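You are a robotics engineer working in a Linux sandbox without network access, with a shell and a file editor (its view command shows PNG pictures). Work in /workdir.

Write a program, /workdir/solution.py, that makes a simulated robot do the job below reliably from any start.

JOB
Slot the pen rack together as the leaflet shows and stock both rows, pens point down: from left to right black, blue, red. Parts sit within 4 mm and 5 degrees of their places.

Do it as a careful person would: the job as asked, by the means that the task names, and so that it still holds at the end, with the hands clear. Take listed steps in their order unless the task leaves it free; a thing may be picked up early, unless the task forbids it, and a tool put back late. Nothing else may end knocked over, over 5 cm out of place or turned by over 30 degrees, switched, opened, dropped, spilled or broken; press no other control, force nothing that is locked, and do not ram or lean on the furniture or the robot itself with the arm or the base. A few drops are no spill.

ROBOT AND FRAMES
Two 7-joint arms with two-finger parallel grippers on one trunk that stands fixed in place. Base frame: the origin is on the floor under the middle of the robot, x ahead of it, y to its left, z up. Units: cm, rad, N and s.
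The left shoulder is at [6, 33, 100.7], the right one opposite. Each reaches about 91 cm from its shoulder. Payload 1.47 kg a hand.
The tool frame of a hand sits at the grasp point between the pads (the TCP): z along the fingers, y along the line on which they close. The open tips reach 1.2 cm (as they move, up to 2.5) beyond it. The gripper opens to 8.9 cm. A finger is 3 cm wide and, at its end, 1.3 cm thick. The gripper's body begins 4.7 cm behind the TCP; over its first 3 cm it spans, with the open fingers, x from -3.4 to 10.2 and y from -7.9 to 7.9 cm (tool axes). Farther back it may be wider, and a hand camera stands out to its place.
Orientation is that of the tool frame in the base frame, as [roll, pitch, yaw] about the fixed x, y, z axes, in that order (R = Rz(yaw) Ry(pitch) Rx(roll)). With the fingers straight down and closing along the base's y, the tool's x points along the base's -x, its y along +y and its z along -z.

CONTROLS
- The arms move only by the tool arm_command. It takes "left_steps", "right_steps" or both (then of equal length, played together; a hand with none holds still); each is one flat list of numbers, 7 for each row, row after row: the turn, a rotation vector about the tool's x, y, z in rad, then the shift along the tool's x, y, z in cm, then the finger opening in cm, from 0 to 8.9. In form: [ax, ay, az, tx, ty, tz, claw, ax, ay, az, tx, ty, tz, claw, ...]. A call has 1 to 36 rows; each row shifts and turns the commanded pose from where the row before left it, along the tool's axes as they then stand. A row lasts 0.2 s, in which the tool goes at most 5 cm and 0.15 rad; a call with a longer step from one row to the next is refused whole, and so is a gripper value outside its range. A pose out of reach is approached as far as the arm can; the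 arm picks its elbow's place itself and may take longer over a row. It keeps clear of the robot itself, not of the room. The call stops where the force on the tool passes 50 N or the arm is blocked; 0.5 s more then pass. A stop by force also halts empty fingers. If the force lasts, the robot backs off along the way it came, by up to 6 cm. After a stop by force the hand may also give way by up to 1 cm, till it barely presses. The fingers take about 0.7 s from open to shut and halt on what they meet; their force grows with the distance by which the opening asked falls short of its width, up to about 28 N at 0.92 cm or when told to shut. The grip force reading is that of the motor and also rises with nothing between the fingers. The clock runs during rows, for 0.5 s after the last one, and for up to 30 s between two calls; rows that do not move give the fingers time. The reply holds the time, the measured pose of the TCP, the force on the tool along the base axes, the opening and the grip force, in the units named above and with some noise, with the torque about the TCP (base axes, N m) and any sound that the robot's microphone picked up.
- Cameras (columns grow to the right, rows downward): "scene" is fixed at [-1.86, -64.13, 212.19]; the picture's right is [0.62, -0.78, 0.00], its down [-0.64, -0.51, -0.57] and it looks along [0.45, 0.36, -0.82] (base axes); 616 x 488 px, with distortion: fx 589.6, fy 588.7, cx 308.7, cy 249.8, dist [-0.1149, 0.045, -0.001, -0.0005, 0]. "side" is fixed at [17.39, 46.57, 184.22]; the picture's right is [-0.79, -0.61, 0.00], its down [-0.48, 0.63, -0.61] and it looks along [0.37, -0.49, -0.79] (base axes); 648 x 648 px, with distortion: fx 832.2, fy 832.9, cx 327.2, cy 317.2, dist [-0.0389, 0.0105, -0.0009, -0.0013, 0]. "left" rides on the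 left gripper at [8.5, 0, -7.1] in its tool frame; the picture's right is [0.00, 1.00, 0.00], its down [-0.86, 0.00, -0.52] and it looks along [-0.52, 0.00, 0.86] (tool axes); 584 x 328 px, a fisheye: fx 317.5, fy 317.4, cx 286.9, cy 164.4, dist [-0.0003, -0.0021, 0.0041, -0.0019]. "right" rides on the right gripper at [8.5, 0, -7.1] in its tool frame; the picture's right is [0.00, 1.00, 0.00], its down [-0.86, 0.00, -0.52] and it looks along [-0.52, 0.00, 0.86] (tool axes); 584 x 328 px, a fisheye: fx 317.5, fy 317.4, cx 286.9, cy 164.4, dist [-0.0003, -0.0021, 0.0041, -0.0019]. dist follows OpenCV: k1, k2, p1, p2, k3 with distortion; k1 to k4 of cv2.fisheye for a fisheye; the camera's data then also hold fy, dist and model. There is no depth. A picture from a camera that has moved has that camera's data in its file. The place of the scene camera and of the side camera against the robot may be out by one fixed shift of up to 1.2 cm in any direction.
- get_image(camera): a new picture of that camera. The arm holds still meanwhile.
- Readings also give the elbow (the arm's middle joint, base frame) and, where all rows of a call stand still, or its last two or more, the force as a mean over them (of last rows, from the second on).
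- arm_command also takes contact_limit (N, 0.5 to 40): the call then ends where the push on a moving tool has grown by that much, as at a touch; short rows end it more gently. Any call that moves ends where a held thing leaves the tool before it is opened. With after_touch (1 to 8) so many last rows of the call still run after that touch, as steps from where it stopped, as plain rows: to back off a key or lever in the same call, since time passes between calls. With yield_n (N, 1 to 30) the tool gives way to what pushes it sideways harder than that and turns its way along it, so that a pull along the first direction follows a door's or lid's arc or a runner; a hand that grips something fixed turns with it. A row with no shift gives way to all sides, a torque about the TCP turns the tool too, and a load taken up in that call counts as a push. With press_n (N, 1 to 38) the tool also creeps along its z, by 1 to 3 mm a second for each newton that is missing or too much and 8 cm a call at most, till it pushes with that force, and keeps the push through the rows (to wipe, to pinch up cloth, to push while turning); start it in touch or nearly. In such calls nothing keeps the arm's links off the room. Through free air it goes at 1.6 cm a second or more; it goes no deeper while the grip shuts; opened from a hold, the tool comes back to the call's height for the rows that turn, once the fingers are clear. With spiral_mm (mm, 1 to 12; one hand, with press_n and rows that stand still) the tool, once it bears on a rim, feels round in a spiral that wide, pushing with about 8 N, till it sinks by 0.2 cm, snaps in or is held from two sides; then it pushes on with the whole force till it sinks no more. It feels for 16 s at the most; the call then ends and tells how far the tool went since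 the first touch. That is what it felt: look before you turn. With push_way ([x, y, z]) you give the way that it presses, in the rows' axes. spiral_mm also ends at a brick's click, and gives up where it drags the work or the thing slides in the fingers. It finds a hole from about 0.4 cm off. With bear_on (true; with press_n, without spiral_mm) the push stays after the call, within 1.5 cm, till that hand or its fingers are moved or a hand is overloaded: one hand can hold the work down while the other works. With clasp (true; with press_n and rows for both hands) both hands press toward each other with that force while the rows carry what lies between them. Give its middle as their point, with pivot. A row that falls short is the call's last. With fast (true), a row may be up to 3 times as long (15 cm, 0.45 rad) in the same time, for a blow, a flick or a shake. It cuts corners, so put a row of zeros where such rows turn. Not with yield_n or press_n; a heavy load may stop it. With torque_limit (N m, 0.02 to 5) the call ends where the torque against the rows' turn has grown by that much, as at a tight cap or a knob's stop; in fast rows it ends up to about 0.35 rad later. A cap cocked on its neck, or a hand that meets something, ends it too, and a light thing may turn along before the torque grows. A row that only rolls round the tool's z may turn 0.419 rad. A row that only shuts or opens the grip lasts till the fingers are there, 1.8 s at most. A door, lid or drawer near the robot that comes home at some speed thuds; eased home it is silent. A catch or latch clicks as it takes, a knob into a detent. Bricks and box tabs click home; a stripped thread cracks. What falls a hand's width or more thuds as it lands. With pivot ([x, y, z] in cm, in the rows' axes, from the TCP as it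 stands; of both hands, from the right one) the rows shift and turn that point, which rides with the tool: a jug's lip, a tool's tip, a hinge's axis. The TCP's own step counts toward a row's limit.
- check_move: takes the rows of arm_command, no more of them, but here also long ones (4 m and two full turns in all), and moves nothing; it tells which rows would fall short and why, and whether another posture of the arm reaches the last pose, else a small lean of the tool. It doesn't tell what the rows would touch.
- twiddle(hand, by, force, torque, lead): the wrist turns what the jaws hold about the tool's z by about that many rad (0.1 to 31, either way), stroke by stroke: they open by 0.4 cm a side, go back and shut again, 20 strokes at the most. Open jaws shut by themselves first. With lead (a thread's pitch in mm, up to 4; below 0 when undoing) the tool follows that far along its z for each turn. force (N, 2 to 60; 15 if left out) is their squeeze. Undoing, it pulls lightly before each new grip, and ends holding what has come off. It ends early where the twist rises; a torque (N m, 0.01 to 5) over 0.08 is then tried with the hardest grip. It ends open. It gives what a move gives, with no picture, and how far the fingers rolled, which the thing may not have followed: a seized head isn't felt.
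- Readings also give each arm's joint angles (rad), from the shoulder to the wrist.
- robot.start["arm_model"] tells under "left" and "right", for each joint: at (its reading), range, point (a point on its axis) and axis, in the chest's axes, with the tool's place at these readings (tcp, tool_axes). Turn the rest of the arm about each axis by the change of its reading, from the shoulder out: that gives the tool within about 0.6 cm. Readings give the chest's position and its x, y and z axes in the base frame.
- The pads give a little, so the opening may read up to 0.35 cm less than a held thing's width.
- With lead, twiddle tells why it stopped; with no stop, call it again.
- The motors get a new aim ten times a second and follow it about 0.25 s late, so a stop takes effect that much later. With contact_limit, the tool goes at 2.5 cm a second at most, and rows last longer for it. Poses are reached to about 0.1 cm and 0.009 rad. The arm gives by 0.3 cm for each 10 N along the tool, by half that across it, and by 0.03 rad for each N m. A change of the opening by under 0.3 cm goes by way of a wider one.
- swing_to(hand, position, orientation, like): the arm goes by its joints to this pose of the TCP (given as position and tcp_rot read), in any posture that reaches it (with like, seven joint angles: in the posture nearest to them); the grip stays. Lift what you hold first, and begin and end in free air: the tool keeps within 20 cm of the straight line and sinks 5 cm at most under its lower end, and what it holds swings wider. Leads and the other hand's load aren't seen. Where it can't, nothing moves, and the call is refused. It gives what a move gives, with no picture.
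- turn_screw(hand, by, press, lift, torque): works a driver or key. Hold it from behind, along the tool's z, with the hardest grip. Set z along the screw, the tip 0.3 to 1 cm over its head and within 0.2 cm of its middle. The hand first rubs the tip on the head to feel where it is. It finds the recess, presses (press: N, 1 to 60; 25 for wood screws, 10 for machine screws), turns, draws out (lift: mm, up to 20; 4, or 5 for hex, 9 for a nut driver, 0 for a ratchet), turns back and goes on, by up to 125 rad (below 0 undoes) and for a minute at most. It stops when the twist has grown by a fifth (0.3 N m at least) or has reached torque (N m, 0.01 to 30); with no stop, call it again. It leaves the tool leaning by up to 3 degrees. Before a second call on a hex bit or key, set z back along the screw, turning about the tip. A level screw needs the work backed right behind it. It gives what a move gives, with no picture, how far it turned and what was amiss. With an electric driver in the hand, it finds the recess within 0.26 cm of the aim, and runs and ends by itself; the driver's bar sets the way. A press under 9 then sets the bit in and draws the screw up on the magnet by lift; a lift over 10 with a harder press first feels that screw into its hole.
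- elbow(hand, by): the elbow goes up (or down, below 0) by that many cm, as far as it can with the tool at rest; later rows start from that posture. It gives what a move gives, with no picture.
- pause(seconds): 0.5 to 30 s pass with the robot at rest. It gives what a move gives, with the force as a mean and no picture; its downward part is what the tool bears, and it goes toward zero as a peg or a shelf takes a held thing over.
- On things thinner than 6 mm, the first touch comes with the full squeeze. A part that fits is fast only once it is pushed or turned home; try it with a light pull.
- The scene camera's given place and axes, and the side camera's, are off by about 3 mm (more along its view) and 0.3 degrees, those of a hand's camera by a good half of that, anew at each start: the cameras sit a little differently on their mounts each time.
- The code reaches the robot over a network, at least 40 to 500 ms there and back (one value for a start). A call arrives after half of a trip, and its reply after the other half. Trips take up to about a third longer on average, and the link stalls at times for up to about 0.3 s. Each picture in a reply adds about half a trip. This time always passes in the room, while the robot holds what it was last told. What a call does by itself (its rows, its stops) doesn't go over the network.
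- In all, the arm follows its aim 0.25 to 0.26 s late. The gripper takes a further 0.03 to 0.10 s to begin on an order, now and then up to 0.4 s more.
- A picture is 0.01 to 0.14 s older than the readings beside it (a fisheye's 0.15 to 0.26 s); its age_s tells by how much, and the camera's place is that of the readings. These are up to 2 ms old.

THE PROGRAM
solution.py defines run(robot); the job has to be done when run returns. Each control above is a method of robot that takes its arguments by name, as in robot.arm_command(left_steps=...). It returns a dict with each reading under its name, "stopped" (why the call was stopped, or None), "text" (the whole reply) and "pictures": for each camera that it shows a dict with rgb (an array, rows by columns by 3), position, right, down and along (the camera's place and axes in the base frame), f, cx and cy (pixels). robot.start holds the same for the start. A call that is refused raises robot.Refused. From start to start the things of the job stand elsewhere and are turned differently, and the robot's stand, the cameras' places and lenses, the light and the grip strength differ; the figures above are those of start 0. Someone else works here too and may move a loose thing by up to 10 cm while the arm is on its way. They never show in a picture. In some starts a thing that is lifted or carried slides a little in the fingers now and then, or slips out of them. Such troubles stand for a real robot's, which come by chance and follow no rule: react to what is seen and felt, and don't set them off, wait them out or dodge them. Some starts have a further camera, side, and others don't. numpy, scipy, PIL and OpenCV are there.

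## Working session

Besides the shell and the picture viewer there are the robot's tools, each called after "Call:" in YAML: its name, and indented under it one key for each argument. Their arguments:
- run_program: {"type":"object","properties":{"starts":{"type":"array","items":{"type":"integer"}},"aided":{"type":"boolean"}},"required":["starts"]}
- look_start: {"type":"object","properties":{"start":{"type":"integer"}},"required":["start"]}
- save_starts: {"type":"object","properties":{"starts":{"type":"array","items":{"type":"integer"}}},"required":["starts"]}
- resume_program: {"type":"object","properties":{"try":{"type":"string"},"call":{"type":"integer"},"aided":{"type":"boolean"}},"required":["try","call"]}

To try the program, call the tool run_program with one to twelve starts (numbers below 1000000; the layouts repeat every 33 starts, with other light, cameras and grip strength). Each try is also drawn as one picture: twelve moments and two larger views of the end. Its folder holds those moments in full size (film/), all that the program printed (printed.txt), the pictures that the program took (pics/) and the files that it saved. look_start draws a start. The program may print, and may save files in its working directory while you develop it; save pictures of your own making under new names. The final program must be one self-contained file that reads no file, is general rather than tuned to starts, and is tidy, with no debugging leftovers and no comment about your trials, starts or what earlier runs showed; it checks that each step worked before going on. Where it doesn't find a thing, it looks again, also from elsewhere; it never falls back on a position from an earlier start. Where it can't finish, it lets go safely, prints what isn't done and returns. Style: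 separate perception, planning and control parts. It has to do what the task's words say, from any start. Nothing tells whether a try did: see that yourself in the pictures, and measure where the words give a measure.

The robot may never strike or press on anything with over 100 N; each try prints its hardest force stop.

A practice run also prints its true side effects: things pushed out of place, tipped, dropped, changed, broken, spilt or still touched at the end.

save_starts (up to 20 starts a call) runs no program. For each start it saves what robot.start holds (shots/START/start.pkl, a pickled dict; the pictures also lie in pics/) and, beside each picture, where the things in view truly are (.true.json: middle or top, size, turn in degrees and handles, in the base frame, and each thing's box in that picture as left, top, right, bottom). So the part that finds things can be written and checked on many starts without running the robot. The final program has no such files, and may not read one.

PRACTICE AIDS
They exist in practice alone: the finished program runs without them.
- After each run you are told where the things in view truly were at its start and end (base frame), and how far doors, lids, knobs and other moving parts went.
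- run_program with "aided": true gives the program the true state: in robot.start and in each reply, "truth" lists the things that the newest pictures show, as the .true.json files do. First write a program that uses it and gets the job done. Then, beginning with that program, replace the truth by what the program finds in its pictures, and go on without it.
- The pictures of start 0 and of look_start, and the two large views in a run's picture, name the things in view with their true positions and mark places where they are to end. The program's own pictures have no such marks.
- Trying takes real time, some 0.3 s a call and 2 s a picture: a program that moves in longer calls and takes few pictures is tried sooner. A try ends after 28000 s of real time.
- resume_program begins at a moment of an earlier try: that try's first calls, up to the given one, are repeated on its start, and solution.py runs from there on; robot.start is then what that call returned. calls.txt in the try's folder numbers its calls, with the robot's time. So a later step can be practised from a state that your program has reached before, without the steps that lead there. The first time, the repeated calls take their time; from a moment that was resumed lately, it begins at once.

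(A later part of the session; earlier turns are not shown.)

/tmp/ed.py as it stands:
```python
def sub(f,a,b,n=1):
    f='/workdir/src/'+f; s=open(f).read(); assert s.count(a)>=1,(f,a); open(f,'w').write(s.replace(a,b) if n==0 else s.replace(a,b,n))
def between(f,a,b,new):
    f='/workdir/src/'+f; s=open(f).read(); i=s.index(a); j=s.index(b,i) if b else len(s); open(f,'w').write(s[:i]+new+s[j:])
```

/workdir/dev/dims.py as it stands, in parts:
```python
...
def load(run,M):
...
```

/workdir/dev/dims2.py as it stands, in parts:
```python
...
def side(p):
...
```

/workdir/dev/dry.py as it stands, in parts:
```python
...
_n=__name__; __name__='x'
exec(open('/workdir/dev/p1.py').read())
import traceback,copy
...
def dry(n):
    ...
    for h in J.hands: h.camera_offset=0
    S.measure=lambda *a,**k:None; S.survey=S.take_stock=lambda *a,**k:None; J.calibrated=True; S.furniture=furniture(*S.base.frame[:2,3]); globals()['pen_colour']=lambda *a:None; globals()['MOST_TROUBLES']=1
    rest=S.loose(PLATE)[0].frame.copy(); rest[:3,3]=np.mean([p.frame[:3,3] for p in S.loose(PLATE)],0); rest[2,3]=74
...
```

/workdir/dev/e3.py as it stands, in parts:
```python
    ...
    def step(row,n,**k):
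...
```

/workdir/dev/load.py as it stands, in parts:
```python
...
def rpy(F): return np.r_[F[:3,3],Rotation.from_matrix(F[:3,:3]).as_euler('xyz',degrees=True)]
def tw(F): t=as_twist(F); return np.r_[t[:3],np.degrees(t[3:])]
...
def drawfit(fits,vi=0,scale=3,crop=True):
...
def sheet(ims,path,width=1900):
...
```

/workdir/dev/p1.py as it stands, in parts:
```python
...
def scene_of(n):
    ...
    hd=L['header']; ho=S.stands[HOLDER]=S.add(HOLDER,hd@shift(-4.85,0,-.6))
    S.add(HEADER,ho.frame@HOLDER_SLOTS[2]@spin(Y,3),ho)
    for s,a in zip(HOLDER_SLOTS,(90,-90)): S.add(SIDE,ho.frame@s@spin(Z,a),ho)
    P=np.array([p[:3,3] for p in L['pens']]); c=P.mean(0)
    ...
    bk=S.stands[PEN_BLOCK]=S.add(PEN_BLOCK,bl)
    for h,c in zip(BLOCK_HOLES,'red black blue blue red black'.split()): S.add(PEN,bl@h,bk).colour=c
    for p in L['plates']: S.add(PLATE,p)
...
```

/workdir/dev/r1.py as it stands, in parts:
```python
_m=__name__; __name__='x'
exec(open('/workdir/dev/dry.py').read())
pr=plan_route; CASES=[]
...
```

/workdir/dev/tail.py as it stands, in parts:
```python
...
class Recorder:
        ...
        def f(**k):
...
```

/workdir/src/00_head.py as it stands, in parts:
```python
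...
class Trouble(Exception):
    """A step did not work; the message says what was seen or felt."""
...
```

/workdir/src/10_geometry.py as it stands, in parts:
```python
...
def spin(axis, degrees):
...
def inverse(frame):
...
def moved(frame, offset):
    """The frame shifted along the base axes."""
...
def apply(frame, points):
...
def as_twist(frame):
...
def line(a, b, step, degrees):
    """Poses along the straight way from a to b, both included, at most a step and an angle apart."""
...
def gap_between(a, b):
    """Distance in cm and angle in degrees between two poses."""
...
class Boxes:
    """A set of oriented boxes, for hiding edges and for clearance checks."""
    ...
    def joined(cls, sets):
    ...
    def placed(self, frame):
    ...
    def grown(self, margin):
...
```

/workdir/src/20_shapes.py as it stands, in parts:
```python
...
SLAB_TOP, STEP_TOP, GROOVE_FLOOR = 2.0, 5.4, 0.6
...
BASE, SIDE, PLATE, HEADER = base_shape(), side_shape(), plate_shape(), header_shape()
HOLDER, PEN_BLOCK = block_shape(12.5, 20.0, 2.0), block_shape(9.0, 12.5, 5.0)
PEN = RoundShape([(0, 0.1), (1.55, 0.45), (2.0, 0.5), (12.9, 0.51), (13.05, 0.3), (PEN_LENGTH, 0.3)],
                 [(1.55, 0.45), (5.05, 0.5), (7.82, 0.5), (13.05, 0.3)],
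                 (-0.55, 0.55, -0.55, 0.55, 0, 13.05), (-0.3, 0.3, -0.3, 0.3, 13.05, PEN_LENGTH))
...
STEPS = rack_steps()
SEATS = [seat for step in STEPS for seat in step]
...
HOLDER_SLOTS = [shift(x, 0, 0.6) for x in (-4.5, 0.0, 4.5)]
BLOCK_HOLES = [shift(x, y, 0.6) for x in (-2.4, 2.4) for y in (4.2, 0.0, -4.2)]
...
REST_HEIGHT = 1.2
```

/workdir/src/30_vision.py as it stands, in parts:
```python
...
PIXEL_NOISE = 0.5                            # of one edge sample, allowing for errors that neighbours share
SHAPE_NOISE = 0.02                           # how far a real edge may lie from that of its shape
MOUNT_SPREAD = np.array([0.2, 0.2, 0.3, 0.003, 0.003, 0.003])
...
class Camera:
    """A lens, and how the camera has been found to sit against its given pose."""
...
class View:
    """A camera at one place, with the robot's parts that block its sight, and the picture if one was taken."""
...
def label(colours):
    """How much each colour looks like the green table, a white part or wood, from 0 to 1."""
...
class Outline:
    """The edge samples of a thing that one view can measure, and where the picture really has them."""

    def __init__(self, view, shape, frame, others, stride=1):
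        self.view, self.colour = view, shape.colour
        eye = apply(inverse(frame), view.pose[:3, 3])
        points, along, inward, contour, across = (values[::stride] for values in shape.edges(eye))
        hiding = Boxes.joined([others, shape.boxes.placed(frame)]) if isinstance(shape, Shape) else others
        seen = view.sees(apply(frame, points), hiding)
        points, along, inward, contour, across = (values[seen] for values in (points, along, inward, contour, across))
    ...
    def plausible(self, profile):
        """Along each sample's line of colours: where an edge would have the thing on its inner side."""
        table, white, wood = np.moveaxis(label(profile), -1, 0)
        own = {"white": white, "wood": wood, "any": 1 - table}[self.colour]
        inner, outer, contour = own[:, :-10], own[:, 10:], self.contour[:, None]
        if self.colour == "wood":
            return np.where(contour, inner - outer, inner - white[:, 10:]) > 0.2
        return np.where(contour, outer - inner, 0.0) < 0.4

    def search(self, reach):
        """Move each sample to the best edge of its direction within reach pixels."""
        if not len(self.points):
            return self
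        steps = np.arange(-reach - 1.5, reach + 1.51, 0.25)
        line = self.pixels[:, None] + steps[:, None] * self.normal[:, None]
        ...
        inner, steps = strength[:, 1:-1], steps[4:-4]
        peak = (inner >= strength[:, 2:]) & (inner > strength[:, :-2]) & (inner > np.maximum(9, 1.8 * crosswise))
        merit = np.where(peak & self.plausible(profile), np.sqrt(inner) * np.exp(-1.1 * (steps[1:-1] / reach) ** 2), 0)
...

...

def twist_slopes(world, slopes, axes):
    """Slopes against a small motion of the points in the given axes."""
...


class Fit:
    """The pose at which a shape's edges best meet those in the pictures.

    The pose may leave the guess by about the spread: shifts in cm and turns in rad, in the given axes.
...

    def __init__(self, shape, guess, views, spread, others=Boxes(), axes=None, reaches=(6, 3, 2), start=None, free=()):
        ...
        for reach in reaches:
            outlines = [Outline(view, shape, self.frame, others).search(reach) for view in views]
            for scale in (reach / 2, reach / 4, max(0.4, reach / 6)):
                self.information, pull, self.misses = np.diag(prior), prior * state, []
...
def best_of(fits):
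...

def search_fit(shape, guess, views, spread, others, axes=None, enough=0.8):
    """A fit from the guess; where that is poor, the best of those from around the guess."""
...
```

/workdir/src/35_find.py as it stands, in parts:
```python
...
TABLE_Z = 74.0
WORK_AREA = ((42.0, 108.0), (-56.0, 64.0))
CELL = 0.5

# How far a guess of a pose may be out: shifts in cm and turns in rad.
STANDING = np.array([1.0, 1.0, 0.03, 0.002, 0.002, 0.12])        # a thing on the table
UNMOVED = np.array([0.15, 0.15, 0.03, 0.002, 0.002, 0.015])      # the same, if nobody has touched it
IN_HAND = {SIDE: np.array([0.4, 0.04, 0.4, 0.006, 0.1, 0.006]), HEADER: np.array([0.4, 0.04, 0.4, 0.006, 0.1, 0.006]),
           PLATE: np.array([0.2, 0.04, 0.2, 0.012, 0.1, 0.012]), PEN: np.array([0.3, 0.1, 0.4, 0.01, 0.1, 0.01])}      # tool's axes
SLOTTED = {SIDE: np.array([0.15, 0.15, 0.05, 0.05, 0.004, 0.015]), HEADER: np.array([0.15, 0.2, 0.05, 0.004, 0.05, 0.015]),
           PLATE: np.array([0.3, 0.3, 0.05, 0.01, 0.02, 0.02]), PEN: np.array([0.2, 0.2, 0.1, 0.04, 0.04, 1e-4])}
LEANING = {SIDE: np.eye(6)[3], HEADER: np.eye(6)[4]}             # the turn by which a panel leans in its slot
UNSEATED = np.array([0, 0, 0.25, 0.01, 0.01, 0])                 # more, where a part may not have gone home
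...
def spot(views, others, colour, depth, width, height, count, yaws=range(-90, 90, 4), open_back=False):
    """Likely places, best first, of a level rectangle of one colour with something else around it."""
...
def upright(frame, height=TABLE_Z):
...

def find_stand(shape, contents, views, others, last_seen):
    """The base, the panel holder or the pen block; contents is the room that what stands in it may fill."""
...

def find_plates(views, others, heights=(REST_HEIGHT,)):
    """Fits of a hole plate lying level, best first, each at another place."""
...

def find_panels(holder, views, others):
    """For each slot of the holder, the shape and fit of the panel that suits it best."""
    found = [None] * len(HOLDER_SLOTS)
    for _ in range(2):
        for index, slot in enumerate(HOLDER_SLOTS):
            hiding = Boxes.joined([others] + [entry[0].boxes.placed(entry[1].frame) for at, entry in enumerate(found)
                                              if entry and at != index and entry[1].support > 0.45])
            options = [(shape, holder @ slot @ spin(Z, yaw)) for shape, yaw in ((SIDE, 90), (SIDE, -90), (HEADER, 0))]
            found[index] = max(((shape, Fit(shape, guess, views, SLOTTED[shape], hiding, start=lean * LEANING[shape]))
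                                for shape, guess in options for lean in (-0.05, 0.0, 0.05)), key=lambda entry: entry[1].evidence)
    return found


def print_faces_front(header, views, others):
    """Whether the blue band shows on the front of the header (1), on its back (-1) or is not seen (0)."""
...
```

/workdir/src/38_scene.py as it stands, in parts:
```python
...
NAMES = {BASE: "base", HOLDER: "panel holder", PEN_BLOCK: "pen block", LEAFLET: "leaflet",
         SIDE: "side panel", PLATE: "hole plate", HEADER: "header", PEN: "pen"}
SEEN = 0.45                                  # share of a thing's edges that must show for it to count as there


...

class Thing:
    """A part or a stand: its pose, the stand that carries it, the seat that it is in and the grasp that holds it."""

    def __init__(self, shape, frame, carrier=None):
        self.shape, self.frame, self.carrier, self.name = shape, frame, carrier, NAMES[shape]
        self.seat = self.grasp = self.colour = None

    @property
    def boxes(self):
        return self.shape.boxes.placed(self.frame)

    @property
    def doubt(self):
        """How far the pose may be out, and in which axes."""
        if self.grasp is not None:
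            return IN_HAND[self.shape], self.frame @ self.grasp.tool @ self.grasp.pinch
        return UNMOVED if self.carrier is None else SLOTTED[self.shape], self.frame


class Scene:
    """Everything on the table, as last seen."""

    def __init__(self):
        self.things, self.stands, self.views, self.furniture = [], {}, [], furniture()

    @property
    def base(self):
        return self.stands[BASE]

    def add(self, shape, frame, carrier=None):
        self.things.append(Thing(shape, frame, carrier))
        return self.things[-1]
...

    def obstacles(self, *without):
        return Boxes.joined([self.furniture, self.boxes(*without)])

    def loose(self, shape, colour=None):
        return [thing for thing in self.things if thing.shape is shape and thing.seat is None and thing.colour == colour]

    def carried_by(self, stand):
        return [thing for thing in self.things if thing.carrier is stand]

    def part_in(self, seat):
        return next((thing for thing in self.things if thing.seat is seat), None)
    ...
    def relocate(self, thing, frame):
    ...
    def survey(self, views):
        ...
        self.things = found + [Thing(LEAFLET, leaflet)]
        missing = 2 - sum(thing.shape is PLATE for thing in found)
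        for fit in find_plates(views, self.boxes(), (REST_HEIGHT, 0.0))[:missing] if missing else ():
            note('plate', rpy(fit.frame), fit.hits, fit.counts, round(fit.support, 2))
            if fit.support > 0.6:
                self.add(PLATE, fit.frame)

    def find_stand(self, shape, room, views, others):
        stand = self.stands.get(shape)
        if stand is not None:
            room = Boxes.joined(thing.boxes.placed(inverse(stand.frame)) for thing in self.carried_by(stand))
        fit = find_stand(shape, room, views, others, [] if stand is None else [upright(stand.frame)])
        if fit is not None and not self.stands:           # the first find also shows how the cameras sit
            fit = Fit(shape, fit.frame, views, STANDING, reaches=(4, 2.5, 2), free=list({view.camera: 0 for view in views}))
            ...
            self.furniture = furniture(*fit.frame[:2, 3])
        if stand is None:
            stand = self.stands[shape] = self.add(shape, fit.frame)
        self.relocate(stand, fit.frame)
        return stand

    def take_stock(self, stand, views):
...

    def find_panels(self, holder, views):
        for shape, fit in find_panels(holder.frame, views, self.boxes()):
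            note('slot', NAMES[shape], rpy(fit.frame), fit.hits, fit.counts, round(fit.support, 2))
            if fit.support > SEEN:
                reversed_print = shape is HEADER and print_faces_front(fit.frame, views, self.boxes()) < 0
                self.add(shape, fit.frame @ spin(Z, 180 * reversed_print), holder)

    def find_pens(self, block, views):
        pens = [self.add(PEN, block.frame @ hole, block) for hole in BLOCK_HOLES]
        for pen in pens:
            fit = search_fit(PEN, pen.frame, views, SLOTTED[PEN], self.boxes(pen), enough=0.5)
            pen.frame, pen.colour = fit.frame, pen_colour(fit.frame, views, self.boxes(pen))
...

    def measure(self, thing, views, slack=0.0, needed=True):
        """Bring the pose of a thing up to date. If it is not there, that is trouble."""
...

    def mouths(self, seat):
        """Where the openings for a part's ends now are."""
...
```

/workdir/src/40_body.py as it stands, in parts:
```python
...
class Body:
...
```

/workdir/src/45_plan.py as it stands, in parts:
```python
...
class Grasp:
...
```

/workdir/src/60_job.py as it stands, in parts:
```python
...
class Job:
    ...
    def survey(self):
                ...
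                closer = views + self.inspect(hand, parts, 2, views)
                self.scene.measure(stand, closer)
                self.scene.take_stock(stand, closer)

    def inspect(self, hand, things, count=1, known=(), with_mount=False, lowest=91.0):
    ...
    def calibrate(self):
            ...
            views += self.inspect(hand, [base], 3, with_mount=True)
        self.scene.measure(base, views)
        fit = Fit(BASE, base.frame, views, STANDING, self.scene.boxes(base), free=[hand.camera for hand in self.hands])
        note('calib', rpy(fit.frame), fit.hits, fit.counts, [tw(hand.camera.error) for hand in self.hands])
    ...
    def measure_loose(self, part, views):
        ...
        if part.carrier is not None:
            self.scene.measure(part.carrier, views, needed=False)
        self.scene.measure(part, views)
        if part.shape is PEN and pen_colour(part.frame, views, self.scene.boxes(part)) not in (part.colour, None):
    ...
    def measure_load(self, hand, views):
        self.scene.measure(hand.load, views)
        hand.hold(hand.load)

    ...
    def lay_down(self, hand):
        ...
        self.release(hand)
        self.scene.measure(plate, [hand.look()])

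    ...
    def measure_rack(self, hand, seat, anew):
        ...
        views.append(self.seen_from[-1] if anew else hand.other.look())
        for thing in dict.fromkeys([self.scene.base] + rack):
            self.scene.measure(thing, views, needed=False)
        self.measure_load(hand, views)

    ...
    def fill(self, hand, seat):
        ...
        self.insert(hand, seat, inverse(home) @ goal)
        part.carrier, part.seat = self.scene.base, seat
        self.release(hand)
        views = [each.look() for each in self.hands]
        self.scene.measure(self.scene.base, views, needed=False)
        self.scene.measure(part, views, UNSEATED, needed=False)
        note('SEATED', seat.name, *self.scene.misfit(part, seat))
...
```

```bash
cd /workdir && python3 - <<'E'
exec(open('/tmp/ed.py').read())
# ---- vision
sub('30_vision.py','''SHAPE_NOISE = 0.02 ''','''FAINTEST = 6.0                               # the weakest change of colour across a pixel that counts as an edge
SHAPE_NOISE = 0.02 ''')
sub('30_vision.py','np.maximum(9, 1.8 * crosswise)','np.maximum(FAINTEST, 1.8 * crosswise)')
sub('30_vision.py','''    """The edge samples of a thing that one view can measure, and where the picture really has them."""

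    def __init__(self, view, shape, frame, others, stride=1):
        self.view, self.colour = view, shape.colour
''','''    """The edge samples of a thing that one view can measure, and where the picture really has them.

    Samples that only just peep out from behind something else are left out.
    """

    def __init__(self, view, shape, frame, others, stride=1):
        self.view, self.colour, others = view, shape.colour, others.grown(0.12)
''')
between('30_vision.py','''        table, white, wood = np.moveaxis(label(profile), -1, 0)''','''    def search(self, reach):''','''        if self.colour == "wood":
            redness = np.log((profile[..., 0] + 4) / (profile[..., 1] + 4))
            inner, outer = redness[:, :-10], redness[:, 10:]
            return np.where(self.contour[:, None], (inner - outer > 0.08) & (inner > -0.08), np.minimum(inner, outer) > 0.05)
        table, white, wood = np.moveaxis(label(profile), -1, 0)
        own, foreign = (white, table + wood) if self.colour == "white" else (1 - table, 0 * table)
        return ((own[:, 10:] - own[:, :-10]) * self.contour[:, None] < 0.4) & (foreign[:, :-10] < 0.9)

''')
sub('30_vision.py','''    """The pose at which a shape's edges best meet those in the pictures.
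''','''    """The pose at which the edges of a shape, or of a group, best meet those in the pictures.
''')
sub('30_vision.py','''            outlines = [Outline(view, shape, self.frame, others).search(reach) for view in views]
''','''            outlines = [outline.search(reach) for view in views for outline in outlines_of(view, shape, self.frame, others)]
''')
sub('30_vision.py','''def twist_slopes(''','''class Group:
    """Shapes that move as one, each with its pose in the axes of the group."""

    def __init__(self, members):
        self.members = members
        self.boxes = Boxes.joined(shape.boxes.placed(offset) for shape, offset in members)


def outlines_of(view, shape, frame, others):
    """The outline of a shape, or the outlines of a group's members in the axes of the group."""
    if not isinstance(shape, Group):
        return [Outline(view, shape, frame, others)]
    filled, outlines = [member.boxes.placed(frame @ offset) for member, offset in shape.members], []
    for index, (member, offset) in enumerate(shape.members):
        outlines.append(Outline(view, member, frame @ offset, Boxes.joined([others] + filled[:index] + filled[index + 1:])))
        outlines[-1].points = apply(offset, outlines[-1].points)
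    return outlines


def twist_slopes(''')
between('30_vision.py','def search_fit(',None,'''def search_fit(shape, guess, views, spread, others, axes=None, enough=0.8, first=None):
    """A fit from the guess or from a first offset to it; where that is poor, the best of those from around the guess."""
    best = Fit(shape, guess, views, spread, others, axes, start=first)
    loose = spread * (spread > [0.22, 0.22, 0.22, 0.025, 0.025, 0.025])
    for start in (sign * step for step in np.diag(loose) if step.any() for sign in (1, -1)):
        if best.support < enough:
            best = best_of([best, Fit(shape, guess, views, spread, others, axes, reaches=(9, 5, 3, 2), start=start)])
    return best
''')
# ---- find
between('35_find.py','SLOTTED = {','LEANING =','''STORED = {SIDE: np.array([0.15, 0.15, 0.05, 0.05, 0.004, 0.015]), HEADER: np.array([0.15, 0.2, 0.05, 0.004, 0.05, 0.015]),
          PEN: np.array([0.2, 0.2, 0.1, 0.04, 0.04, 1e-4])}
SEATED = {SIDE: np.array([0.06, 0.07, 0.05, 0.05, 0.004, 0.008]), HEADER: np.array([0.1, 0.35, 0.06, 0.006, 0.03, 0.01]),
          PLATE: np.array([0.12, 0.35, 0.06, 0.006, 0.015, 0.012]), PEN: np.array([0.2, 0.2, 0.1, 0.05, 0.05, 1e-4])}
LINKED = np.array([1, 1, 1, 0.2, 1, 1])                          # the share of that left to a side panel under a plate
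''')
sub('35_find.py','SLOTTED[shape]','STORED[shape]')
between('35_find.py','def find_stand(','def find_plates(','''def find_stand(shape, sought, unknown, views, others, last_seen):
    """The base, the panel holder or the pen block, sought alone or as a group; things not yet known may fill some room in it."""
    depth, width, height = 2 * shape.boxes.halves[0]
    guesses = spot(views, others, shape.colour, depth, width, TABLE_Z + height, 2)
    guesses = [guess @ spin(Z, yaw) for guess in guesses for yaw in range(0, 360, 90 if shape is BASE else 360)]
    return best_of(Fit(sought, guess, views, STANDING, Boxes.joined([others, unknown.placed(guess)]), reaches=(8, 4, 2.5, 2))
                   for guess in guesses + last_seen)


''')
# ---- scene
between('38_scene.py','class Thing:','class Scene:','''class Thing:
    """A part or a stand: its pose, the stand that carries it and its place there, its seat, and the grasp that holds it."""

    def __init__(self, shape, frame, carrier=None, place=None):
        self.shape, self.frame, self.carrier, self.place, self.name = shape, frame, carrier, place, NAMES[shape]
        self.seat = self.grasp = self.colour = None

    @property
    def boxes(self):
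        return self.shape.boxes.placed(self.frame)

    @property
    def expected(self):
        """The pose that the thing should have by what holds it."""
        if self.carrier is not None:
            return self.carrier.frame @ self.place
        if self.grasp is not None:
            return self.frame
        return upright(self.frame, self.frame[2, 3] if self.shape is PLATE else TABLE_Z)

    @property
    def doubt(self):
        """How far the thing may be from where it is expected, and in which axes."""
        if self.grasp is not None:
            return IN_HAND[self.shape], self.frame @ self.grasp.tool @ self.grasp.pinch
        return UNMOVED if self.carrier is None else (STORED if self.seat is None else SEATED)[self.shape], self.expected


''')
sub('38_scene.py','''    def add(self, shape, frame, carrier=None):
        self.things.append(Thing(shape, frame, carrier))''','''    def add(self, shape, frame, carrier=None, place=None):
        self.things.append(Thing(shape, frame, carrier, place))''')
sub('38_scene.py','''    def obstacles(self, *without):
        return Boxes.joined([self.furniture, self.boxes(*without)])
''','''    def obstacles(self, *without):
        """What an arm must keep clear of. A pen that leans in the rack gives way as far as upright."""
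        return Boxes.joined([self.furniture] + [thing.shape.boxes.placed(thing.expected if thing.seat and thing.shape is PEN else thing.frame)
                                                for thing in self.things if thing not in without])
''')
sub('38_scene.py','''    def part_in(self, seat):''','''    def group(self, stand):
        return Group([(thing.shape, inverse(stand.frame) @ thing.frame) for thing in [stand] + self.carried_by(stand)])

    def part_in(self, seat):''')
sub('38_scene.py','''        if stand is not None:
            room = Boxes.joined(thing.boxes.placed(inverse(stand.frame)) for thing in self.carried_by(stand))
        fit = find_stand(shape, room, views, others, [] if stand is None else [upright(stand.frame)])
''','''        if stand is None:
            fit = find_stand(shape, shape, room, views, others, [])
        else:
            fit = find_stand(shape, self.group(stand), Boxes(), views, others, [stand.expected])
''')
sub('38_scene.py','''        for shape, fit in find_panels(holder.frame, views, self.boxes()):''','''        for shape, place, fit in find_panels(holder.frame, views, self.boxes()):''')
sub('38_scene.py','''                reversed_print = shape is HEADER and print_faces_front(fit.frame, views, self.boxes()) < 0
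                self.add(shape, fit.frame @ spin(Z, 180 * reversed_print), holder)''','''                facing = spin(Z, 180 * (shape is HEADER and print_faces_front(fit.frame, views, self.boxes()) < 0))
                self.add(shape, fit.frame @ facing, holder, place @ facing)''')
sub('38_scene.py','''self.add(PEN, block.frame @ hole, block) for''','''self.add(PEN, block.frame @ hole, block, hole) for''')
sub('38_scene.py','SLOTTED[PEN]','STORED[PEN]')
between('35_find.py','def find_panels(','def print_faces_front(','''def find_panels(holder, views, others):
    """For each slot of the holder: the shape, the place in the holder and the fit of the panel that suits it best."""
    found = [None] * len(HOLDER_SLOTS)
    for _ in range(2):
        for index, slot in enumerate(HOLDER_SLOTS):
            hiding = Boxes.joined([others] + [entry[0].boxes.placed(entry[2].frame) for at, entry in enumerate(found)
                                              if entry and at != index and entry[2].support > SEEN])
            options = [(shape, slot @ spin(Z, yaw)) for shape, yaw in ((SIDE, 90), (SIDE, -90), (HEADER, 0))]
            found[index] = max(((shape, place, Fit(shape, holder @ place, views, STORED[shape], hiding, start=lean * LEANING[shape]))
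                                for shape, place in options for lean in (-0.05, 0.0, 0.05)), key=lambda entry: entry[2].evidence)
    return found


''')
sub('38_scene.py','''SEEN = 0.45                                  # share of a thing's edges that must show for it to count as there
''','')
sub('35_find.py','''CELL = 0.5
''','''CELL = 0.5
SEEN = 0.45                                  # share of a thing's edges that must show for it to count as there
''')
between('38_scene.py','    def measure(self, thing','    def mouths(','''    def measure(self, thing, views, slack=0.0):
        """Bring the pose of a thing up to date; returns whether it shows there, or None if the views cannot tell."""
        fit = self.fit_part(thing, views, slack) if thing.carrier or thing.grasp else self.fit_standing(thing, views)
        note('measure', thing.name, rpy(fit.frame), 'd', tw(inverse(thing.frame) @ fit.frame), fit.hits.sum(), fit.counts.sum(), round(fit.support, 2))
        if fit.support >= SEEN:
            self.relocate(thing, fit.frame)
        return True if fit.support >= SEEN else False if fit.counts.sum() > (20 if thing.shape is PEN else 50) else None

    def confirm(self, thing, views, needed=True):
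        """Measure a thing; if it is not there, that is trouble."""
        if self.measure(thing, views) not in (True, needed or None):
            raise Trouble(f"the {thing.name} is not where it was")

    def fit_standing(self, thing, views):
        """A thing on the table is first sought together with what it carries."""
        group, others = self.group(thing), self.boxes(thing, *self.carried_by(thing))
        whole = Fit(group, thing.expected, views, UNMOVED, others)
        if whole.support < 0.65:
            wider = search_fit(group, thing.expected, views, STANDING, others)
            whole = wider if wider.evidence > whole.evidence + 12 + 0.04 * whole.counts.sum() else whole
        if len(group.members) > 1:
            carried = Group(group.members[1:]).boxes.placed(whole.frame)
            alone = Fit(thing.shape, upright(whole.frame), views, UNMOVED / 2, Boxes.joined([others, carried]), reaches=(3, 2))
            whole.frame = alone.frame if alone.support > 0.6 and alone.counts.sum() > 60 else whole.frame
        return whole

    def fit_part(self, part, views, slack):
        """A part in a hand or in a stand; side panels under a plate lean as far as the plate is off to one side."""
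        guess, (spread, axes), plates = part.expected, part.doubt, [self.part_in(seat) for seat in STEPS[1] if self.part_in(seat)]
        if part.shape is SIDE and part.seat and plates:
            _, aside, height = (inverse(self.base.frame) @ plates[-1].frame)[:3, 3]
            guess, spread = guess @ spin(X, math.degrees(-aside / (height - GROOVE_FLOOR))), spread * LINKED
        first = np.clip(as_twist(inverse(axes) @ part.frame @ inverse(guess) @ axes), -2 * spread, 2 * spread)
        return search_fit(part.shape, guess, views, spread + slack, self.boxes(part), axes, 0.55 if part.shape is PEN else 0.75, first)

''')
E
cat > dev/m1.py <<'E'
"""Evaluate Scene.measure on stored cases: m1.py RUN"""
_n=__name__
exec(open('/workdir/dev/load.py').read())
BYNAME={v:k for k,v in NAMES.items()}
def loadcases(run):
    l=pickle.load(open(f'/workdir/runs/{run}/log.pkl','rb')); C=pickle.load(open(f'/workdir/v/cases_{run}.pkl','rb')); cache={}
    def build(c):
        S=Scene(); V=[]
        for name,F,car,seat,g,col in c['things']:
            t=S.add(BYNAME[name],F); t.colour=col; t.seat=None if seat is None else SEATS[seat]
            if g: t.grasp=Grasp(g[0],g[1],g[2],0,g[3][:3,3])
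            if t.shape in(BASE,HOLDER,PEN_BLOCK): S.stands[t.shape]=t
        for t,(name,F,car,seat,g,col) in zip(S.things,c['things']):
            if car is not None:
                t.carrier=S.things[car]; P=[t.seat.frame] if t.seat else HOLDER_SLOTS if t.carrier.shape is HOLDER else BLOCK_HOLES
                t.place=min((p@spin(Z,a) for p in P for a in range(0,360,15)),key=lambda p:gap_between(t.carrier.frame@p,F)@[1,.02])
        for call,given,bf,bh,err,gains in c['views']:
            p=list(l[call][2]['pictures'].values())[0]; cam=Camera(p); cam.error=err; cam.gains=gains
            V.append(View(cam,given,Boxes(bf,bh),p['rgb'])); V[-1].call=call
        return S,S.things[c['thing']],V,l[V[-1].call][2].get('truth')
    return C,build
def err(t,truth):
    b=t.shape.boxes; lo=(b.frames[:,:3,3]-b.halves).min(0); hi=(b.frames[:,:3,3]+b.halves).max(0); c=apply(t.frame,(lo+hi)/2)
    d=[c-np.array(x['centre']) for x in truth if 'centre' in x]
    return min(d,key=np.linalg.norm)
if _n=='__main__':
    C,build=loadcases(sys.argv[1]); R={}; rng=np.random.default_rng(0); last=[]
    def note(*a): last[:]=a
    for c in C[:int(sys.argv[2]) if sys.argv[2:] else None]:
        S,t,V,truth=build(c); kind=(t.name,'held' if t.grasp else 'seated' if t.seat else 'free'); t0=time.process_time()
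        if t.seat and t.shape is SIDE:
            for s in STEPS[1]:
                if S.part_in(s): S.measure(S.part_in(s),V)
        r=S.measure(t,V); sup,n=last[-1],last[-2]; e=err(t,truth); dt=time.process_time()-t0; wrong=np.nan
        if not t.grasp and not t.seat:
            st=t.carrier or t; a=rng.uniform(0,6.3); S.relocate(st,moved(st.frame,rng.uniform(2,7)*np.array([np.cos(a),np.sin(a),0]))@spin(Z,rng.uniform(-15,15)))
            r2=S.measure(t,V); wrong=last[-1] if np.linalg.norm(err(t,truth))>.5 or not r2 else np.nan
        R.setdefault(kind,[]).append((sup,n,*abs(e),wrong,dt,c['call']))
    for k,v in R.items():
        v=np.array(v); w=v[:,5][~np.isnan(v[:,5])]
        print(k,len(v),'sup',np.percentile(v[:,0],[0,10,50]),'n',np.percentile(v[:,1],[0,50]),'err mean',v[:,2:5].mean(0),'max',v[:,2:5].max(0),'wrong',np.sort(w)[-3:],'t %.2f'%v[:,6].mean(),'worst',v[v[:,0].argmin(),7])
E
(OMP_NUM_THREADS=1 python3 dev/m1.py 019_start13 200 > /tmp/a.txt 2>&1 & OMP_NUM_THREADS=1 python3 dev/m1.py 019_start4 > /tmp/b.txt 2>&1; wait); cat /tmp/a.txt /tmp/b.txt
```

```text
('base', 'free') 57 sup [0.56 0.62 0.73] n [287. 665.] err mean [0.04 0.05 0.02] max [0.08 0.53 0.08] wrong [0.32 0.34 0.4 ] t 0.42 worst 462.0
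('panel holder', 'free') 8 sup [0.73 0.75 0.84] n [159. 467.] err mean [0.02 0.02 0.01] max [0.03 0.05 0.03] wrong [0.07 0.16 0.24] t 0.14 worst 79.0
('pen block', 'free') 1 sup [0.55 0.55 0.55] n [1993. 1993.] err mean [0.03 0.02 0.01] max [0.03 0.02 0.01] wrong [0.06] t 3.91 worst 87.0
('side panel', 'free') 4 sup [0.76 0.79 0.86] n [141.  196.5] err mean [0.04 0.05 0.03] max [0.05 0.06 0.04] wrong [0.05 0.11 0.15] t 0.02 worst 158.0
('side panel', 'held') 16 sup [0.64 0.69 0.75] n [ 90.  161.5] err mean [0.06 0.03 0.13] max [0.15 0.09 0.39] wrong [] t 0.15 worst 147.0
('side panel', 'seated') 71 sup [0.53 0.58 0.69] n [58. 82.] err mean [0.05 0.05 0.04] max [0.14 0.16 0.12] wrong [] t 0.09 worst 462.0
('hole plate', 'free') 4 sup [0.85 0.85 0.92] n [200.  247.5] err mean [0.08 0.01 0.11] max [0.1  0.01 0.13] wrong [0.21 0.32 0.63] t 0.03 worst 253.0
('hole plate', 'held') 14 sup [0.69 0.73 0.78] n [103.  184.5] err mean [0.02 0.06 0.03] max [0.06 0.11 0.09] wrong [] t 0.04 worst 209.0
('hole plate', 'seated') 2 sup [0.68 0.7  0.77] n [219. 226.] err mean [0.03 0.05 0.02] max [0.05 0.08 0.04] wrong [] t 0.08 worst 288.0
('header', 'free') 2 sup [0.84 0.84 0.86] n [109. 159.] err mean [0.01 0.02 0.08] max [0.01 0.02 0.09] wrong [0.06 0.13] t 0.02 worst 296.0
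('header', 'held') 21 sup [0.64 0.72 0.9 ] n [ 34. 140.] err mean [0.06 0.05 0.03] max [0.14 0.15 0.09] wrong [] t 0.07 worst 437.0
('base', 'free') 33 sup [0.66 0.72 0.8 ] n [407. 663.] err mean [0.03 0.02 0.02] max [0.09 0.08 0.17] wrong [0.2  0.31 0.35] t 0.13 worst 383.0
('panel holder', 'free') 15 sup [0.31 0.41 0.78] n [185. 699.] err mean [0.1  0.03 0.01] max [0.15 0.11 0.06] wrong [0.18 0.52 0.54] t 0.55 worst 474.0
('pen block', 'free') 14 sup [0.64 0.64 0.7 ] n [ 205.  2192.5] err mean [0.09 0.03 0.01] max [0.12 0.06 0.02] wrong [0.2  0.24 0.32] t 1.01 worst 311.0
('hole plate', 'free') 10 sup [0.88 0.92 0.97] n [123. 199.] err mean [0.04 0.03 0.1 ] max [0.09 0.07 0.2 ] wrong [0.43 0.61 0.63] t 0.03 worst 244.0
('hole plate', 'held') 14 sup [0.64 0.7  0.79] n [ 92. 173.] err mean [0.04 0.03 0.02] max [0.1  0.1  0.04] wrong [] t 0.05 worst 257.0
('side panel', 'free') 4 sup [0.62 0.65 0.77] n [142.  203.5] err mean [0.06 0.12 0.04] max [0.11 0.15 0.08] wrong [0.03 0.04 0.16] t 0.06 worst 163.0
('side panel', 'held') 13 sup [0.69 0.7  0.77] n [ 87. 173.] err mean [0.03 0.04 0.05] max [0.11 0.08 0.23] wrong [] t 0.09 worst 187.0
('side panel', 'seated') 26 sup [0.66 0.69 0.75] n [ 82. 152.] err mean [0.06 0.03 0.03] max [0.12 0.08 0.08] wrong [] t 0.08 worst 341.0
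('hole plate', 'seated') 5 sup [0.74 0.76 0.82] n [117. 165.] err mean [0.04 0.04 0.06] max [0.07 0.07 0.1 ] wrong [] t 0.05 worst 235.0
('header', 'free') 3 sup [0.89 0.89 0.91] n [125. 136.] err mean [0.08 0.03 0.07] max [0.1  0.04 0.12] wrong [0.02 0.15 0.16] t 0.02 worst 319.0
('header', 'held') 5 sup [0.72 0.74 0.79] n [ 30. 108.] err mean [0.08 0.07 0.13] max [0.14 0.21 0.16] wrong [] t 0.05 worst 341.0
('header', 'seated') 1 sup [0.85 0.85 0.85] n [146. 146.] err mean [0.07 0.06 0.12] max [0.07 0.06 0.12] wrong [] t 0.02 worst 350.0
('pen', 'free') 2 sup [0.81 0.81 0.81] n [ 80. 118.] err mean [0.06 0.06 0.04] max [0.08 0.08 0.07] wrong [0.02 0.6 ] t 0.02 worst 355.0
('pen', 'held') 3 sup [0.7  0.71 0.75] n [25. 66.] err mean [0.12 0.03 0.03] max [0.15 0.04 0.04] wrong [] t 0.02 worst 378.0
('pen', 'seated') 1 sup [0.65 0.65 0.65] n [135. 135.] err mean [0.04 0.02 0.07] max [0.04 0.02 0.07] wrong [] t 0.10 worst 383.0
```

```bash
cd /workdir && cat > dev/x10.py <<'E'
__name__='x'
exec(open('/workdir/dev/m1.py').read())
DEBUG=True; ims=[]
for run,call,name in (('019_start4',474,'panel holder'),):
    C,build=loadcases(run)
    for c in C:
        if c['call']==call and c['things'][c['thing']][0]==name:
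            S,t,V,truth=build(c); f=S.fit_standing(t,V); print(f.hits,f.counts,rpy(f.frame),[x for x in truth if x['name']==name],[p.name for p in S.carried_by(t)])
            for i in range(len(f.outlines)):
                if f.counts[i]>30: ims.append(drawfit([f],i,2))
sheet(ims,'v/x8.png')
C,build=loadcases('019_start13'); DEBUG=False
for c in C[:200]:
    if c['things'][c['thing']][0]=='base':
        S,t,V,truth=build(c); F=t.frame; S.measure(t,V); e=err(t,truth)
        if abs(e).max()>.15: print(c['call'],e,rpy(F),rpy(t.frame),[(p.name,tw(inverse(p.expected)@p.frame)) for p in S.carried_by(t)])
E
OMP_NUM_THREADS=1 python3 dev/x10.py
```

```text
[91 38 13 98  2  0  4  0  0  3  0  0 55  2  0 52  0  5] [127  48  50  98  28  50   6  23  16  11  13   0  78 118 137  56 152 148] [64.92 29.98 74.01  0.   -0.02 18.88] [{'name': 'panel holder', 'centre': [64.8, 30.0, 75.0], 'size': [20.0, 12.5, 2.0], 'yaw': -71.0, 'tilt': 0, 'foot_top_z': [74.0, 76.0]}] ['side panel', 'side panel']
462 [0.02 0.53 0.08] [61.04 -2.69 74.09 -0.03  0.08  0.44] [61.   -2.26 74.08  0.25  0.48  0.06] [('hole plate', array([-0.08, -0.08,  0.02,  0.04,  0.28,  0.06])), ('hole plate', array([ 0.05,  0.02,  0.01, -0.1 , -0.57,  0.19])), ('side panel', array([ 0.34, -0.42,  0.09, -5.79,  0.07,  0.89])), ('side panel', array([ 0.22, -0.36, -0.16, -6.31,  0.01, -1.04]))]
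```

View /workdir/v/x8.png

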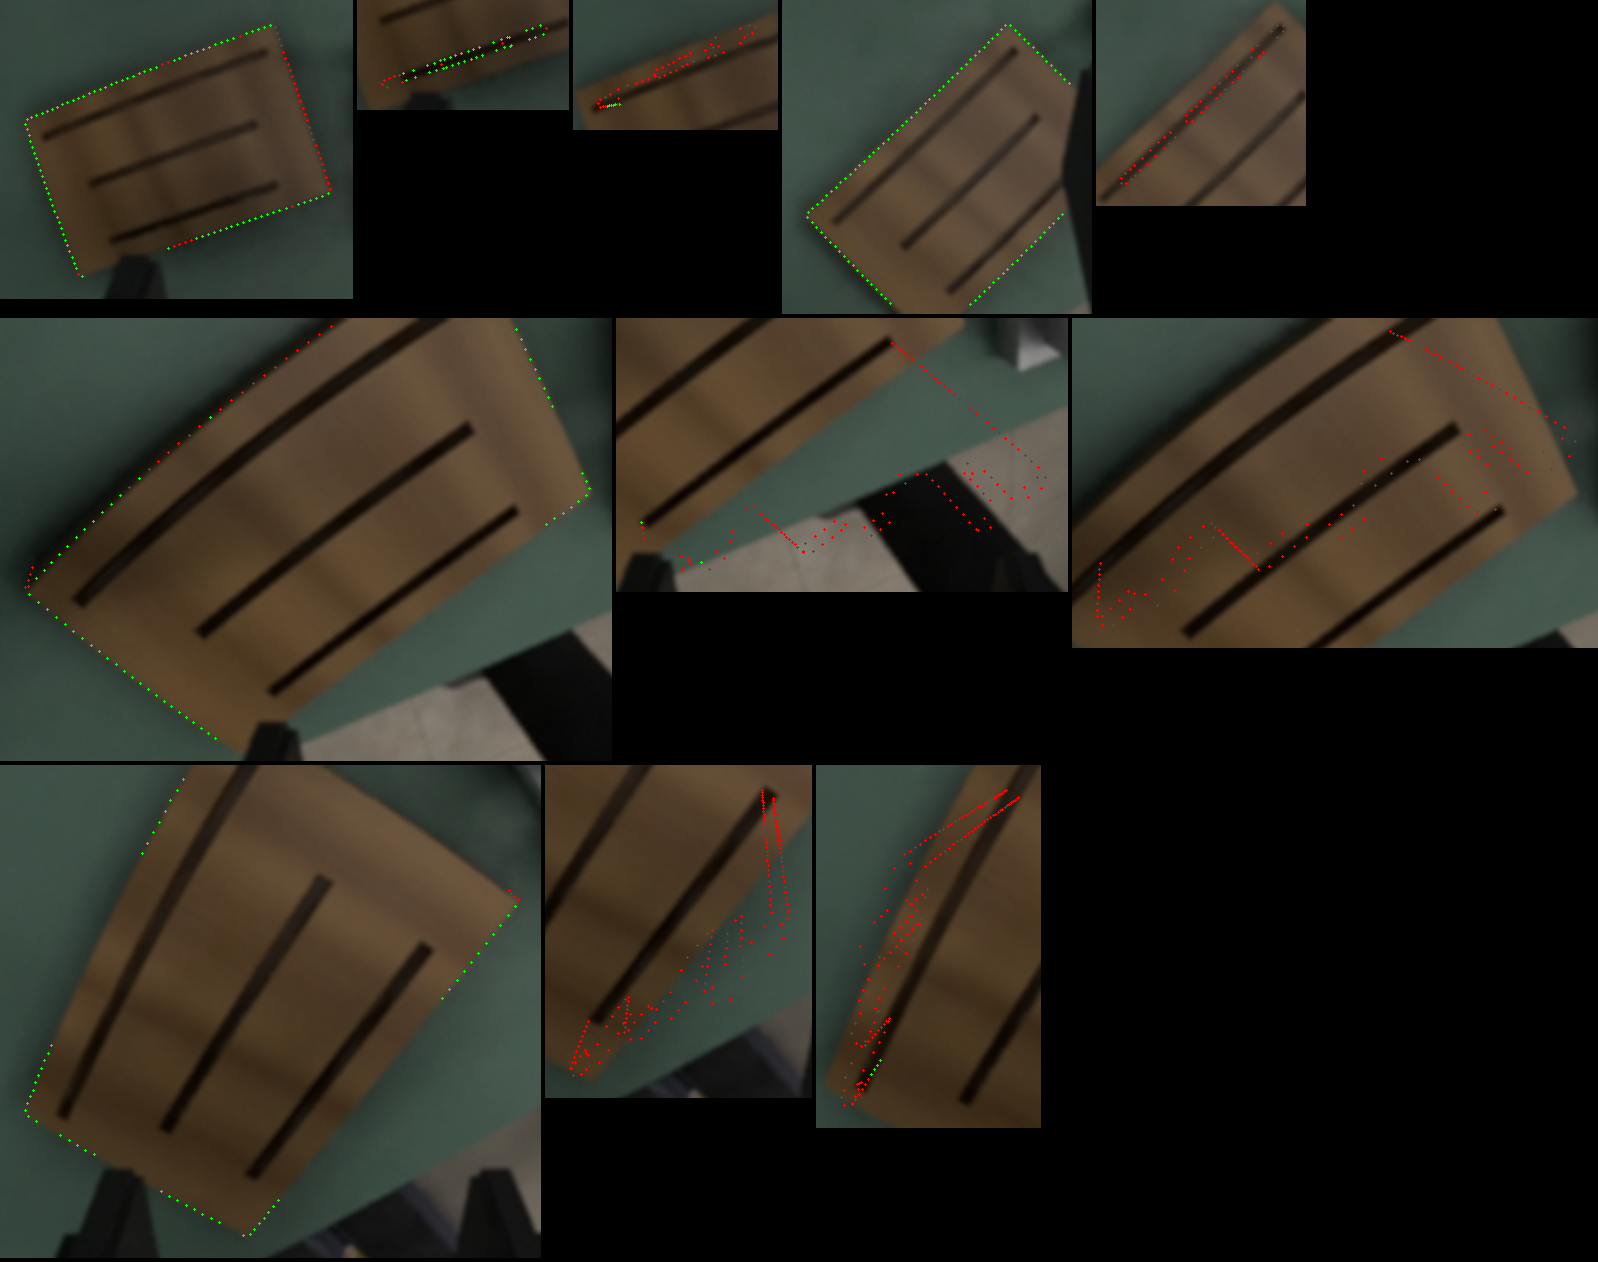

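```bash
cd /workdir && python3 - <<'E'
exec(open('/tmp/ed.py').read())
sub('30_vision.py','''(white, table + wood) if''','''(white, table + wood + (profile.max(2) < 30)) if''')
between('38_scene.py','    def find_panels(self','    def find_pens(self','''    def find_panels(self, holder, views):
        for shape, place, fit in sorted(find_panels(holder.frame, views, self.boxes()), key=lambda entry: -entry[2].evidence):
            note('slot', NAMES[shape], rpy(fit.frame), fit.hits, fit.counts, round(fit.support, 2))
            if fit.support > SEEN and self.missing(shape):
                facing = spin(Z, 180 * (shape is HEADER and print_faces_front(fit.frame, views, self.boxes()) < 0))
                self.add(shape, fit.frame @ facing, holder, place @ facing)

''')
sub('38_scene.py','''    def carried_by(self, stand):''','''    def missing(self, shape, colour=None):
        """How many parts of a kind are not accounted for."""
        return (sum(seat.shape is shape and seat.colour == colour for seat in SEATS)
                - sum(thing.shape is shape and thing.colour == colour for thing in self.things))

    def carried_by(self, stand):''')
sub('38_scene.py','''        missing = 2 - sum(thing.shape is PLATE for thing in found)
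        for fit in find_plates(views, self.boxes(), (REST_HEIGHT, 0.0))[:missing] if missing else ():''','''        for fit in find_plates(views, self.boxes(), (REST_HEIGHT, 0.0)) if self.missing(PLATE) else ():''')
sub('38_scene.py','''            if fit.support > 0.6:
                self.add(PLATE''','''            if fit.support > CLEARLY_SEEN and self.missing(PLATE):
                self.add(PLATE''')
sub('35_find.py','''SEEN = 0.45                                  # share of a thing's edges that must show for it to count as there
''','''SEEN = 0.45                                  # share of a thing's edges that must show for it to count as there
CLEARLY_SEEN = 0.7                           # the same for a lying plate, which half matches itself one hole further on
''')
sub('38_scene.py','''        if fit.support >= SEEN:
            self.relocate(thing, fit.frame)
        return True if fit.support >= SEEN else False if fit.counts.sum() > (20 if thing.shape is PEN else 50) else None''','''        if fit.support >= (CLEARLY_SEEN if thing in self.loose(PLATE) and not thing.grasp else SEEN):
            self.relocate(thing, fit.frame)
            return True
        return False if fit.counts.sum() > (20 if thing.shape is PEN else 50) else None''')
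sub('38_scene.py','''        if whole.support < 0.65:''','''        if whole.support < (0.8 if thing.shape is PLATE else 0.6):''')
# job
sub('60_job.py','''                self.scene.measure(stand, closer)
                self.scene.take_stock(stand, closer)''','''                self.scene.take_stock(stand, closer)
                self.scene.confirm(stand, closer)''')
sub('60_job.py','''        self.scene.measure(base, views)
        fit = Fit''','''        self.scene.confirm(base, views)
        fit = Fit''')
sub('60_job.py','''            self.scene.measure(part.carrier, views, needed=False)
        self.scene.measure(part, views)''','''            self.scene.confirm(part.carrier, views, needed=False)
        self.scene.confirm(part, views)''')
sub('60_job.py','''        self.scene.measure(hand.load, views)
        hand.hold''','''        self.scene.confirm(hand.load, views)
        hand.hold''')
sub('60_job.py','''        self.scene.measure(plate, [hand.look()])''','''        self.scene.confirm(plate, [hand.look()], needed=False)''')
sub('60_job.py','''        for thing in dict.fromkeys([self.scene.base] + rack):
            self.scene.measure(thing, views, needed=False)
        self.measure_load(hand, views)''','''        self.scene.measure_rack(views)
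        self.measure_load(hand, views)''')
sub('38_scene.py','''    def fit_standing(self''','''    def measure_rack(self, views):
        """The base, and then the parts in it whose lean may have changed."""
        self.confirm(self.base, views, needed=False)
        for part in filter(None, map(self.part_in, STEPS[1] + STEPS[0])):
            self.measure(part, views)

    def fit_standing(self''')
sub('60_job.py','''        part.carrier, part.seat = self.scene.base, seat
''','''        part.carrier, part.seat, part.place = self.scene.base, seat, seat.frame @ inverse(home) @ goal
''')
sub('60_job.py','''        self.scene.measure(self.scene.base, views, needed=False)
        self.scene.measure(part, views, UNSEATED, needed=False)''','''        self.scene.measure_rack(views)
        self.scene.measure(part, views, UNSEATED)''')
sub('60_job.py','''        self.scene.measure(self.scene.base''','''XX''') if False else None
E
python3 - <<'E'
s=open('/workdir/dev/dry.py').read()
s=s.replace("S.measure=lambda *a,**k:None;","S.measure=lambda *a,**k:True;")
open('/workdir/dev/dry.py','w').write(s)
s=open('/workdir/dev/p1.py').read()
s=s.replace("S.add(HEADER,ho.frame@HOLDER_SLOTS[2]@spin(Y,3),ho)","S.add(HEADER,ho.frame@HOLDER_SLOTS[2]@spin(Y,3),ho,HOLDER_SLOTS[2])").replace("S.add(SIDE,ho.frame@s@spin(Z,a),ho)","S.add(SIDE,ho.frame@s@spin(Z,a),ho,s@spin(Z,a))").replace("S.add(PEN,bl@h,bk)","S.add(PEN,bl@h,bk,h)")
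open('/workdir/dev/p1.py','w').write(s)
E
cat dev/r1.py dev/r2.py; OMP_NUM_THREADS=1 python3 dev/dry.py 16 28
```

```text
_m=__name__; __name__='x'
exec(open('/workdir/dev/dry.py').read())
pr=plan_route; CASES=[]
def plan_route(body,start,goal,obs):
    try: return pr(body,start,goal,obs)
    except Blocked:
        CASES.append((body.shoulder,body.hand.frames,body.hand.halves,start,goal,obs.frames,obs.halves)); raise
for n in map(int,sys.argv[1:]):
    CASES.clear(); print(dry(n)); 
    if CASES: pickle.dump(CASES[-1],open(f'/tmp/case{n}.pkl','wb'))
exec(open('/workdir/dev/load.py').read())
for n in sys.argv[1:]:
    sh,hf,hh,a,b,of,oh=pickle.load(open(f'/tmp/case{n}.pkl','rb'))
    body=Body(sh,1); body.hand=Boxes(hf,hh); obs=Boxes(of,oh)
    r,P=body.assess(np.array([a,b]),obs,0.1)
    print(n,rpy(a),rpy(b),'room',r,'roll',P.roll,'spare',P.spare,'tw',P.twist,'flex',P.flex,'ang',gap_between(a,b),abs(a[:3,:3]@a[:3,:3].T-np.eye(3)).max())
    for e in (a,b):
        r,P=body.assess(np.array([moved(e,u*Z) for u in (1,2,3,5,7,12,18)]),obs,0.1); print('   up',r,P.spare)
16 ok sim 628 cpu 56 pics 138 calls 243 ho:l1.2 [ 69.  31. -80.] si:l0.8 si:l0.5 ho:l1.2 ho:r1.2 he:l0.8 pe:r1.6 pe:r1.1 pe:r1.0 pe:r1.5 pe:r1.3 pe:r1.2
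28 ok sim 209 cpu 12 pics 48 calls 78 si:l1.3 si:l0.5 ho:l1.2 ho:r0.7 TROUBLE fetch pick pick travel plan_route
Trouble: there is no free way for the arm. Looking again.
```

```bash
cd /workdir && OMP_NUM_THREADS=1 python3 dev/r1.py 28 && python3 dev/r2.py 28 16; grep -n "def travel" -A8 src/60_job.py | head -3; cat > /tmp/t.py <<'E'
exec(open('/workdir/dev/load.py').read())
for n in (28,16):
    sh,hf,hh,a,b,of,oh=pickle.load(open(f'/tmp/case{n}.pkl','rb'))
    body=Body(sh,1); body.hand=Boxes(hf,hh); obs=Boxes(of,oh)
    r,P=body.assess(line(a,b,2,8),obs,0.1); print(r,P.roll,P.twist,P.flex,P.spare,sep='\n')
E
python3 /tmp/t.py
```

```text
Trouble: there is no free way for the arm. Looking again.
28 ok sim 209 cpu 11 pics 48 calls 78 si:l1.3 si:l0.5 ho:l1.2 ho:r0.7 TROUBLE fetch pick pick travel plan_route plan_route
28 [ 66.72   8.77  91.74 173.77 -26.99  38.21] [ 73.55  10.74  80.65 180.   -35.   -10.  ] room [ 3.79 -0.78] roll [-0.09 -1.19] spare [8.4 1. ] tw [-0.16 -0.62] flex [0.58 0.83] ang [13.18 45.96] 6.661338147750939e-16
   up [4. 4. 4. 4. 4. 4. 4.] [8.23 8.04 7.83 7.36 6.83 5.22 2.82]
   up [-0.21  0.36  0.58  0.75  2.36  4.    -inf] [ 1.03  1.04  1.04  1.    0.9   0.41 -0.69]
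16 [  69.69   14.36   88.5  -180.    -15.    -93.  ] [ 62.2  -14.61  87.6  180.   -15.     0.  ] room [ 2.1  -1.53] roll [-1.54  0.84] spare [6.11 2.73] tw [-0.29  0.21] flex [1.12 1.05] ang [29.93 93.  ] 1.1102230246251565e-16
   up [2.83 3.27 3.42 3.69 4.   4.   4.  ] [5.91 5.7  5.47 4.96 4.4  2.72 0.27]
   up [-1.54 -1.55 -1.56 -1.16 -0.74  -inf  -inf] [ 2.57  2.4   2.22  1.8   1.32 -0.13 -2.33]
24:    def travel(self, hand, goal):
25-        route = plan_route(hand.body(), hand.aim, goal, self.obstacles(hand))
26-        if not hand.can_pass(route):
[ 3.79  2.61  2.28  1.83  0.58 -0.79 -0.33 -0.78]
[-0.09 -0.28 -0.47 -0.66 -0.82 -0.97 -1.1  -1.19]
[-0.16 -0.26 -0.36 -0.45 -0.52 -0.58 -0.61 -0.62]
[0.58 0.56 0.56 0.57 0.61 0.66 0.73 0.83]
[8.4  7.85 7.09 6.15 5.04 3.81 2.45 1.  ]
[ 2.1   2.04  1.98  1.92  1.86  1.8   1.32 -0.48 -0.86 -0.48 -0.01 -0.01 -0.01 -0.01 -0.01 -1.53]
[-1.54 -1.41 -1.27 -1.13 -0.98 -0.82 -0.66 -0.49 -0.31 -0.13  0.04  0.22  0.39  0.55  0.7   0.84]
[-0.29 -0.29 -0.28 -0.27 -0.25 -0.22 -0.19 -0.14 -0.09 -0.04  0.01  0.06  0.11  0.15  0.18  0.21]
[1.12 1.06 1.   0.94 0.89 0.85 0.82 0.79 0.78 0.78 0.79 0.81 0.85 0.9  0.97 1.05]
[6.11 6.91 7.61 8.19 8.65 8.96 9.12 9.11 8.93 8.56 8.01 7.27 6.37 5.3  4.08 2.73]
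```

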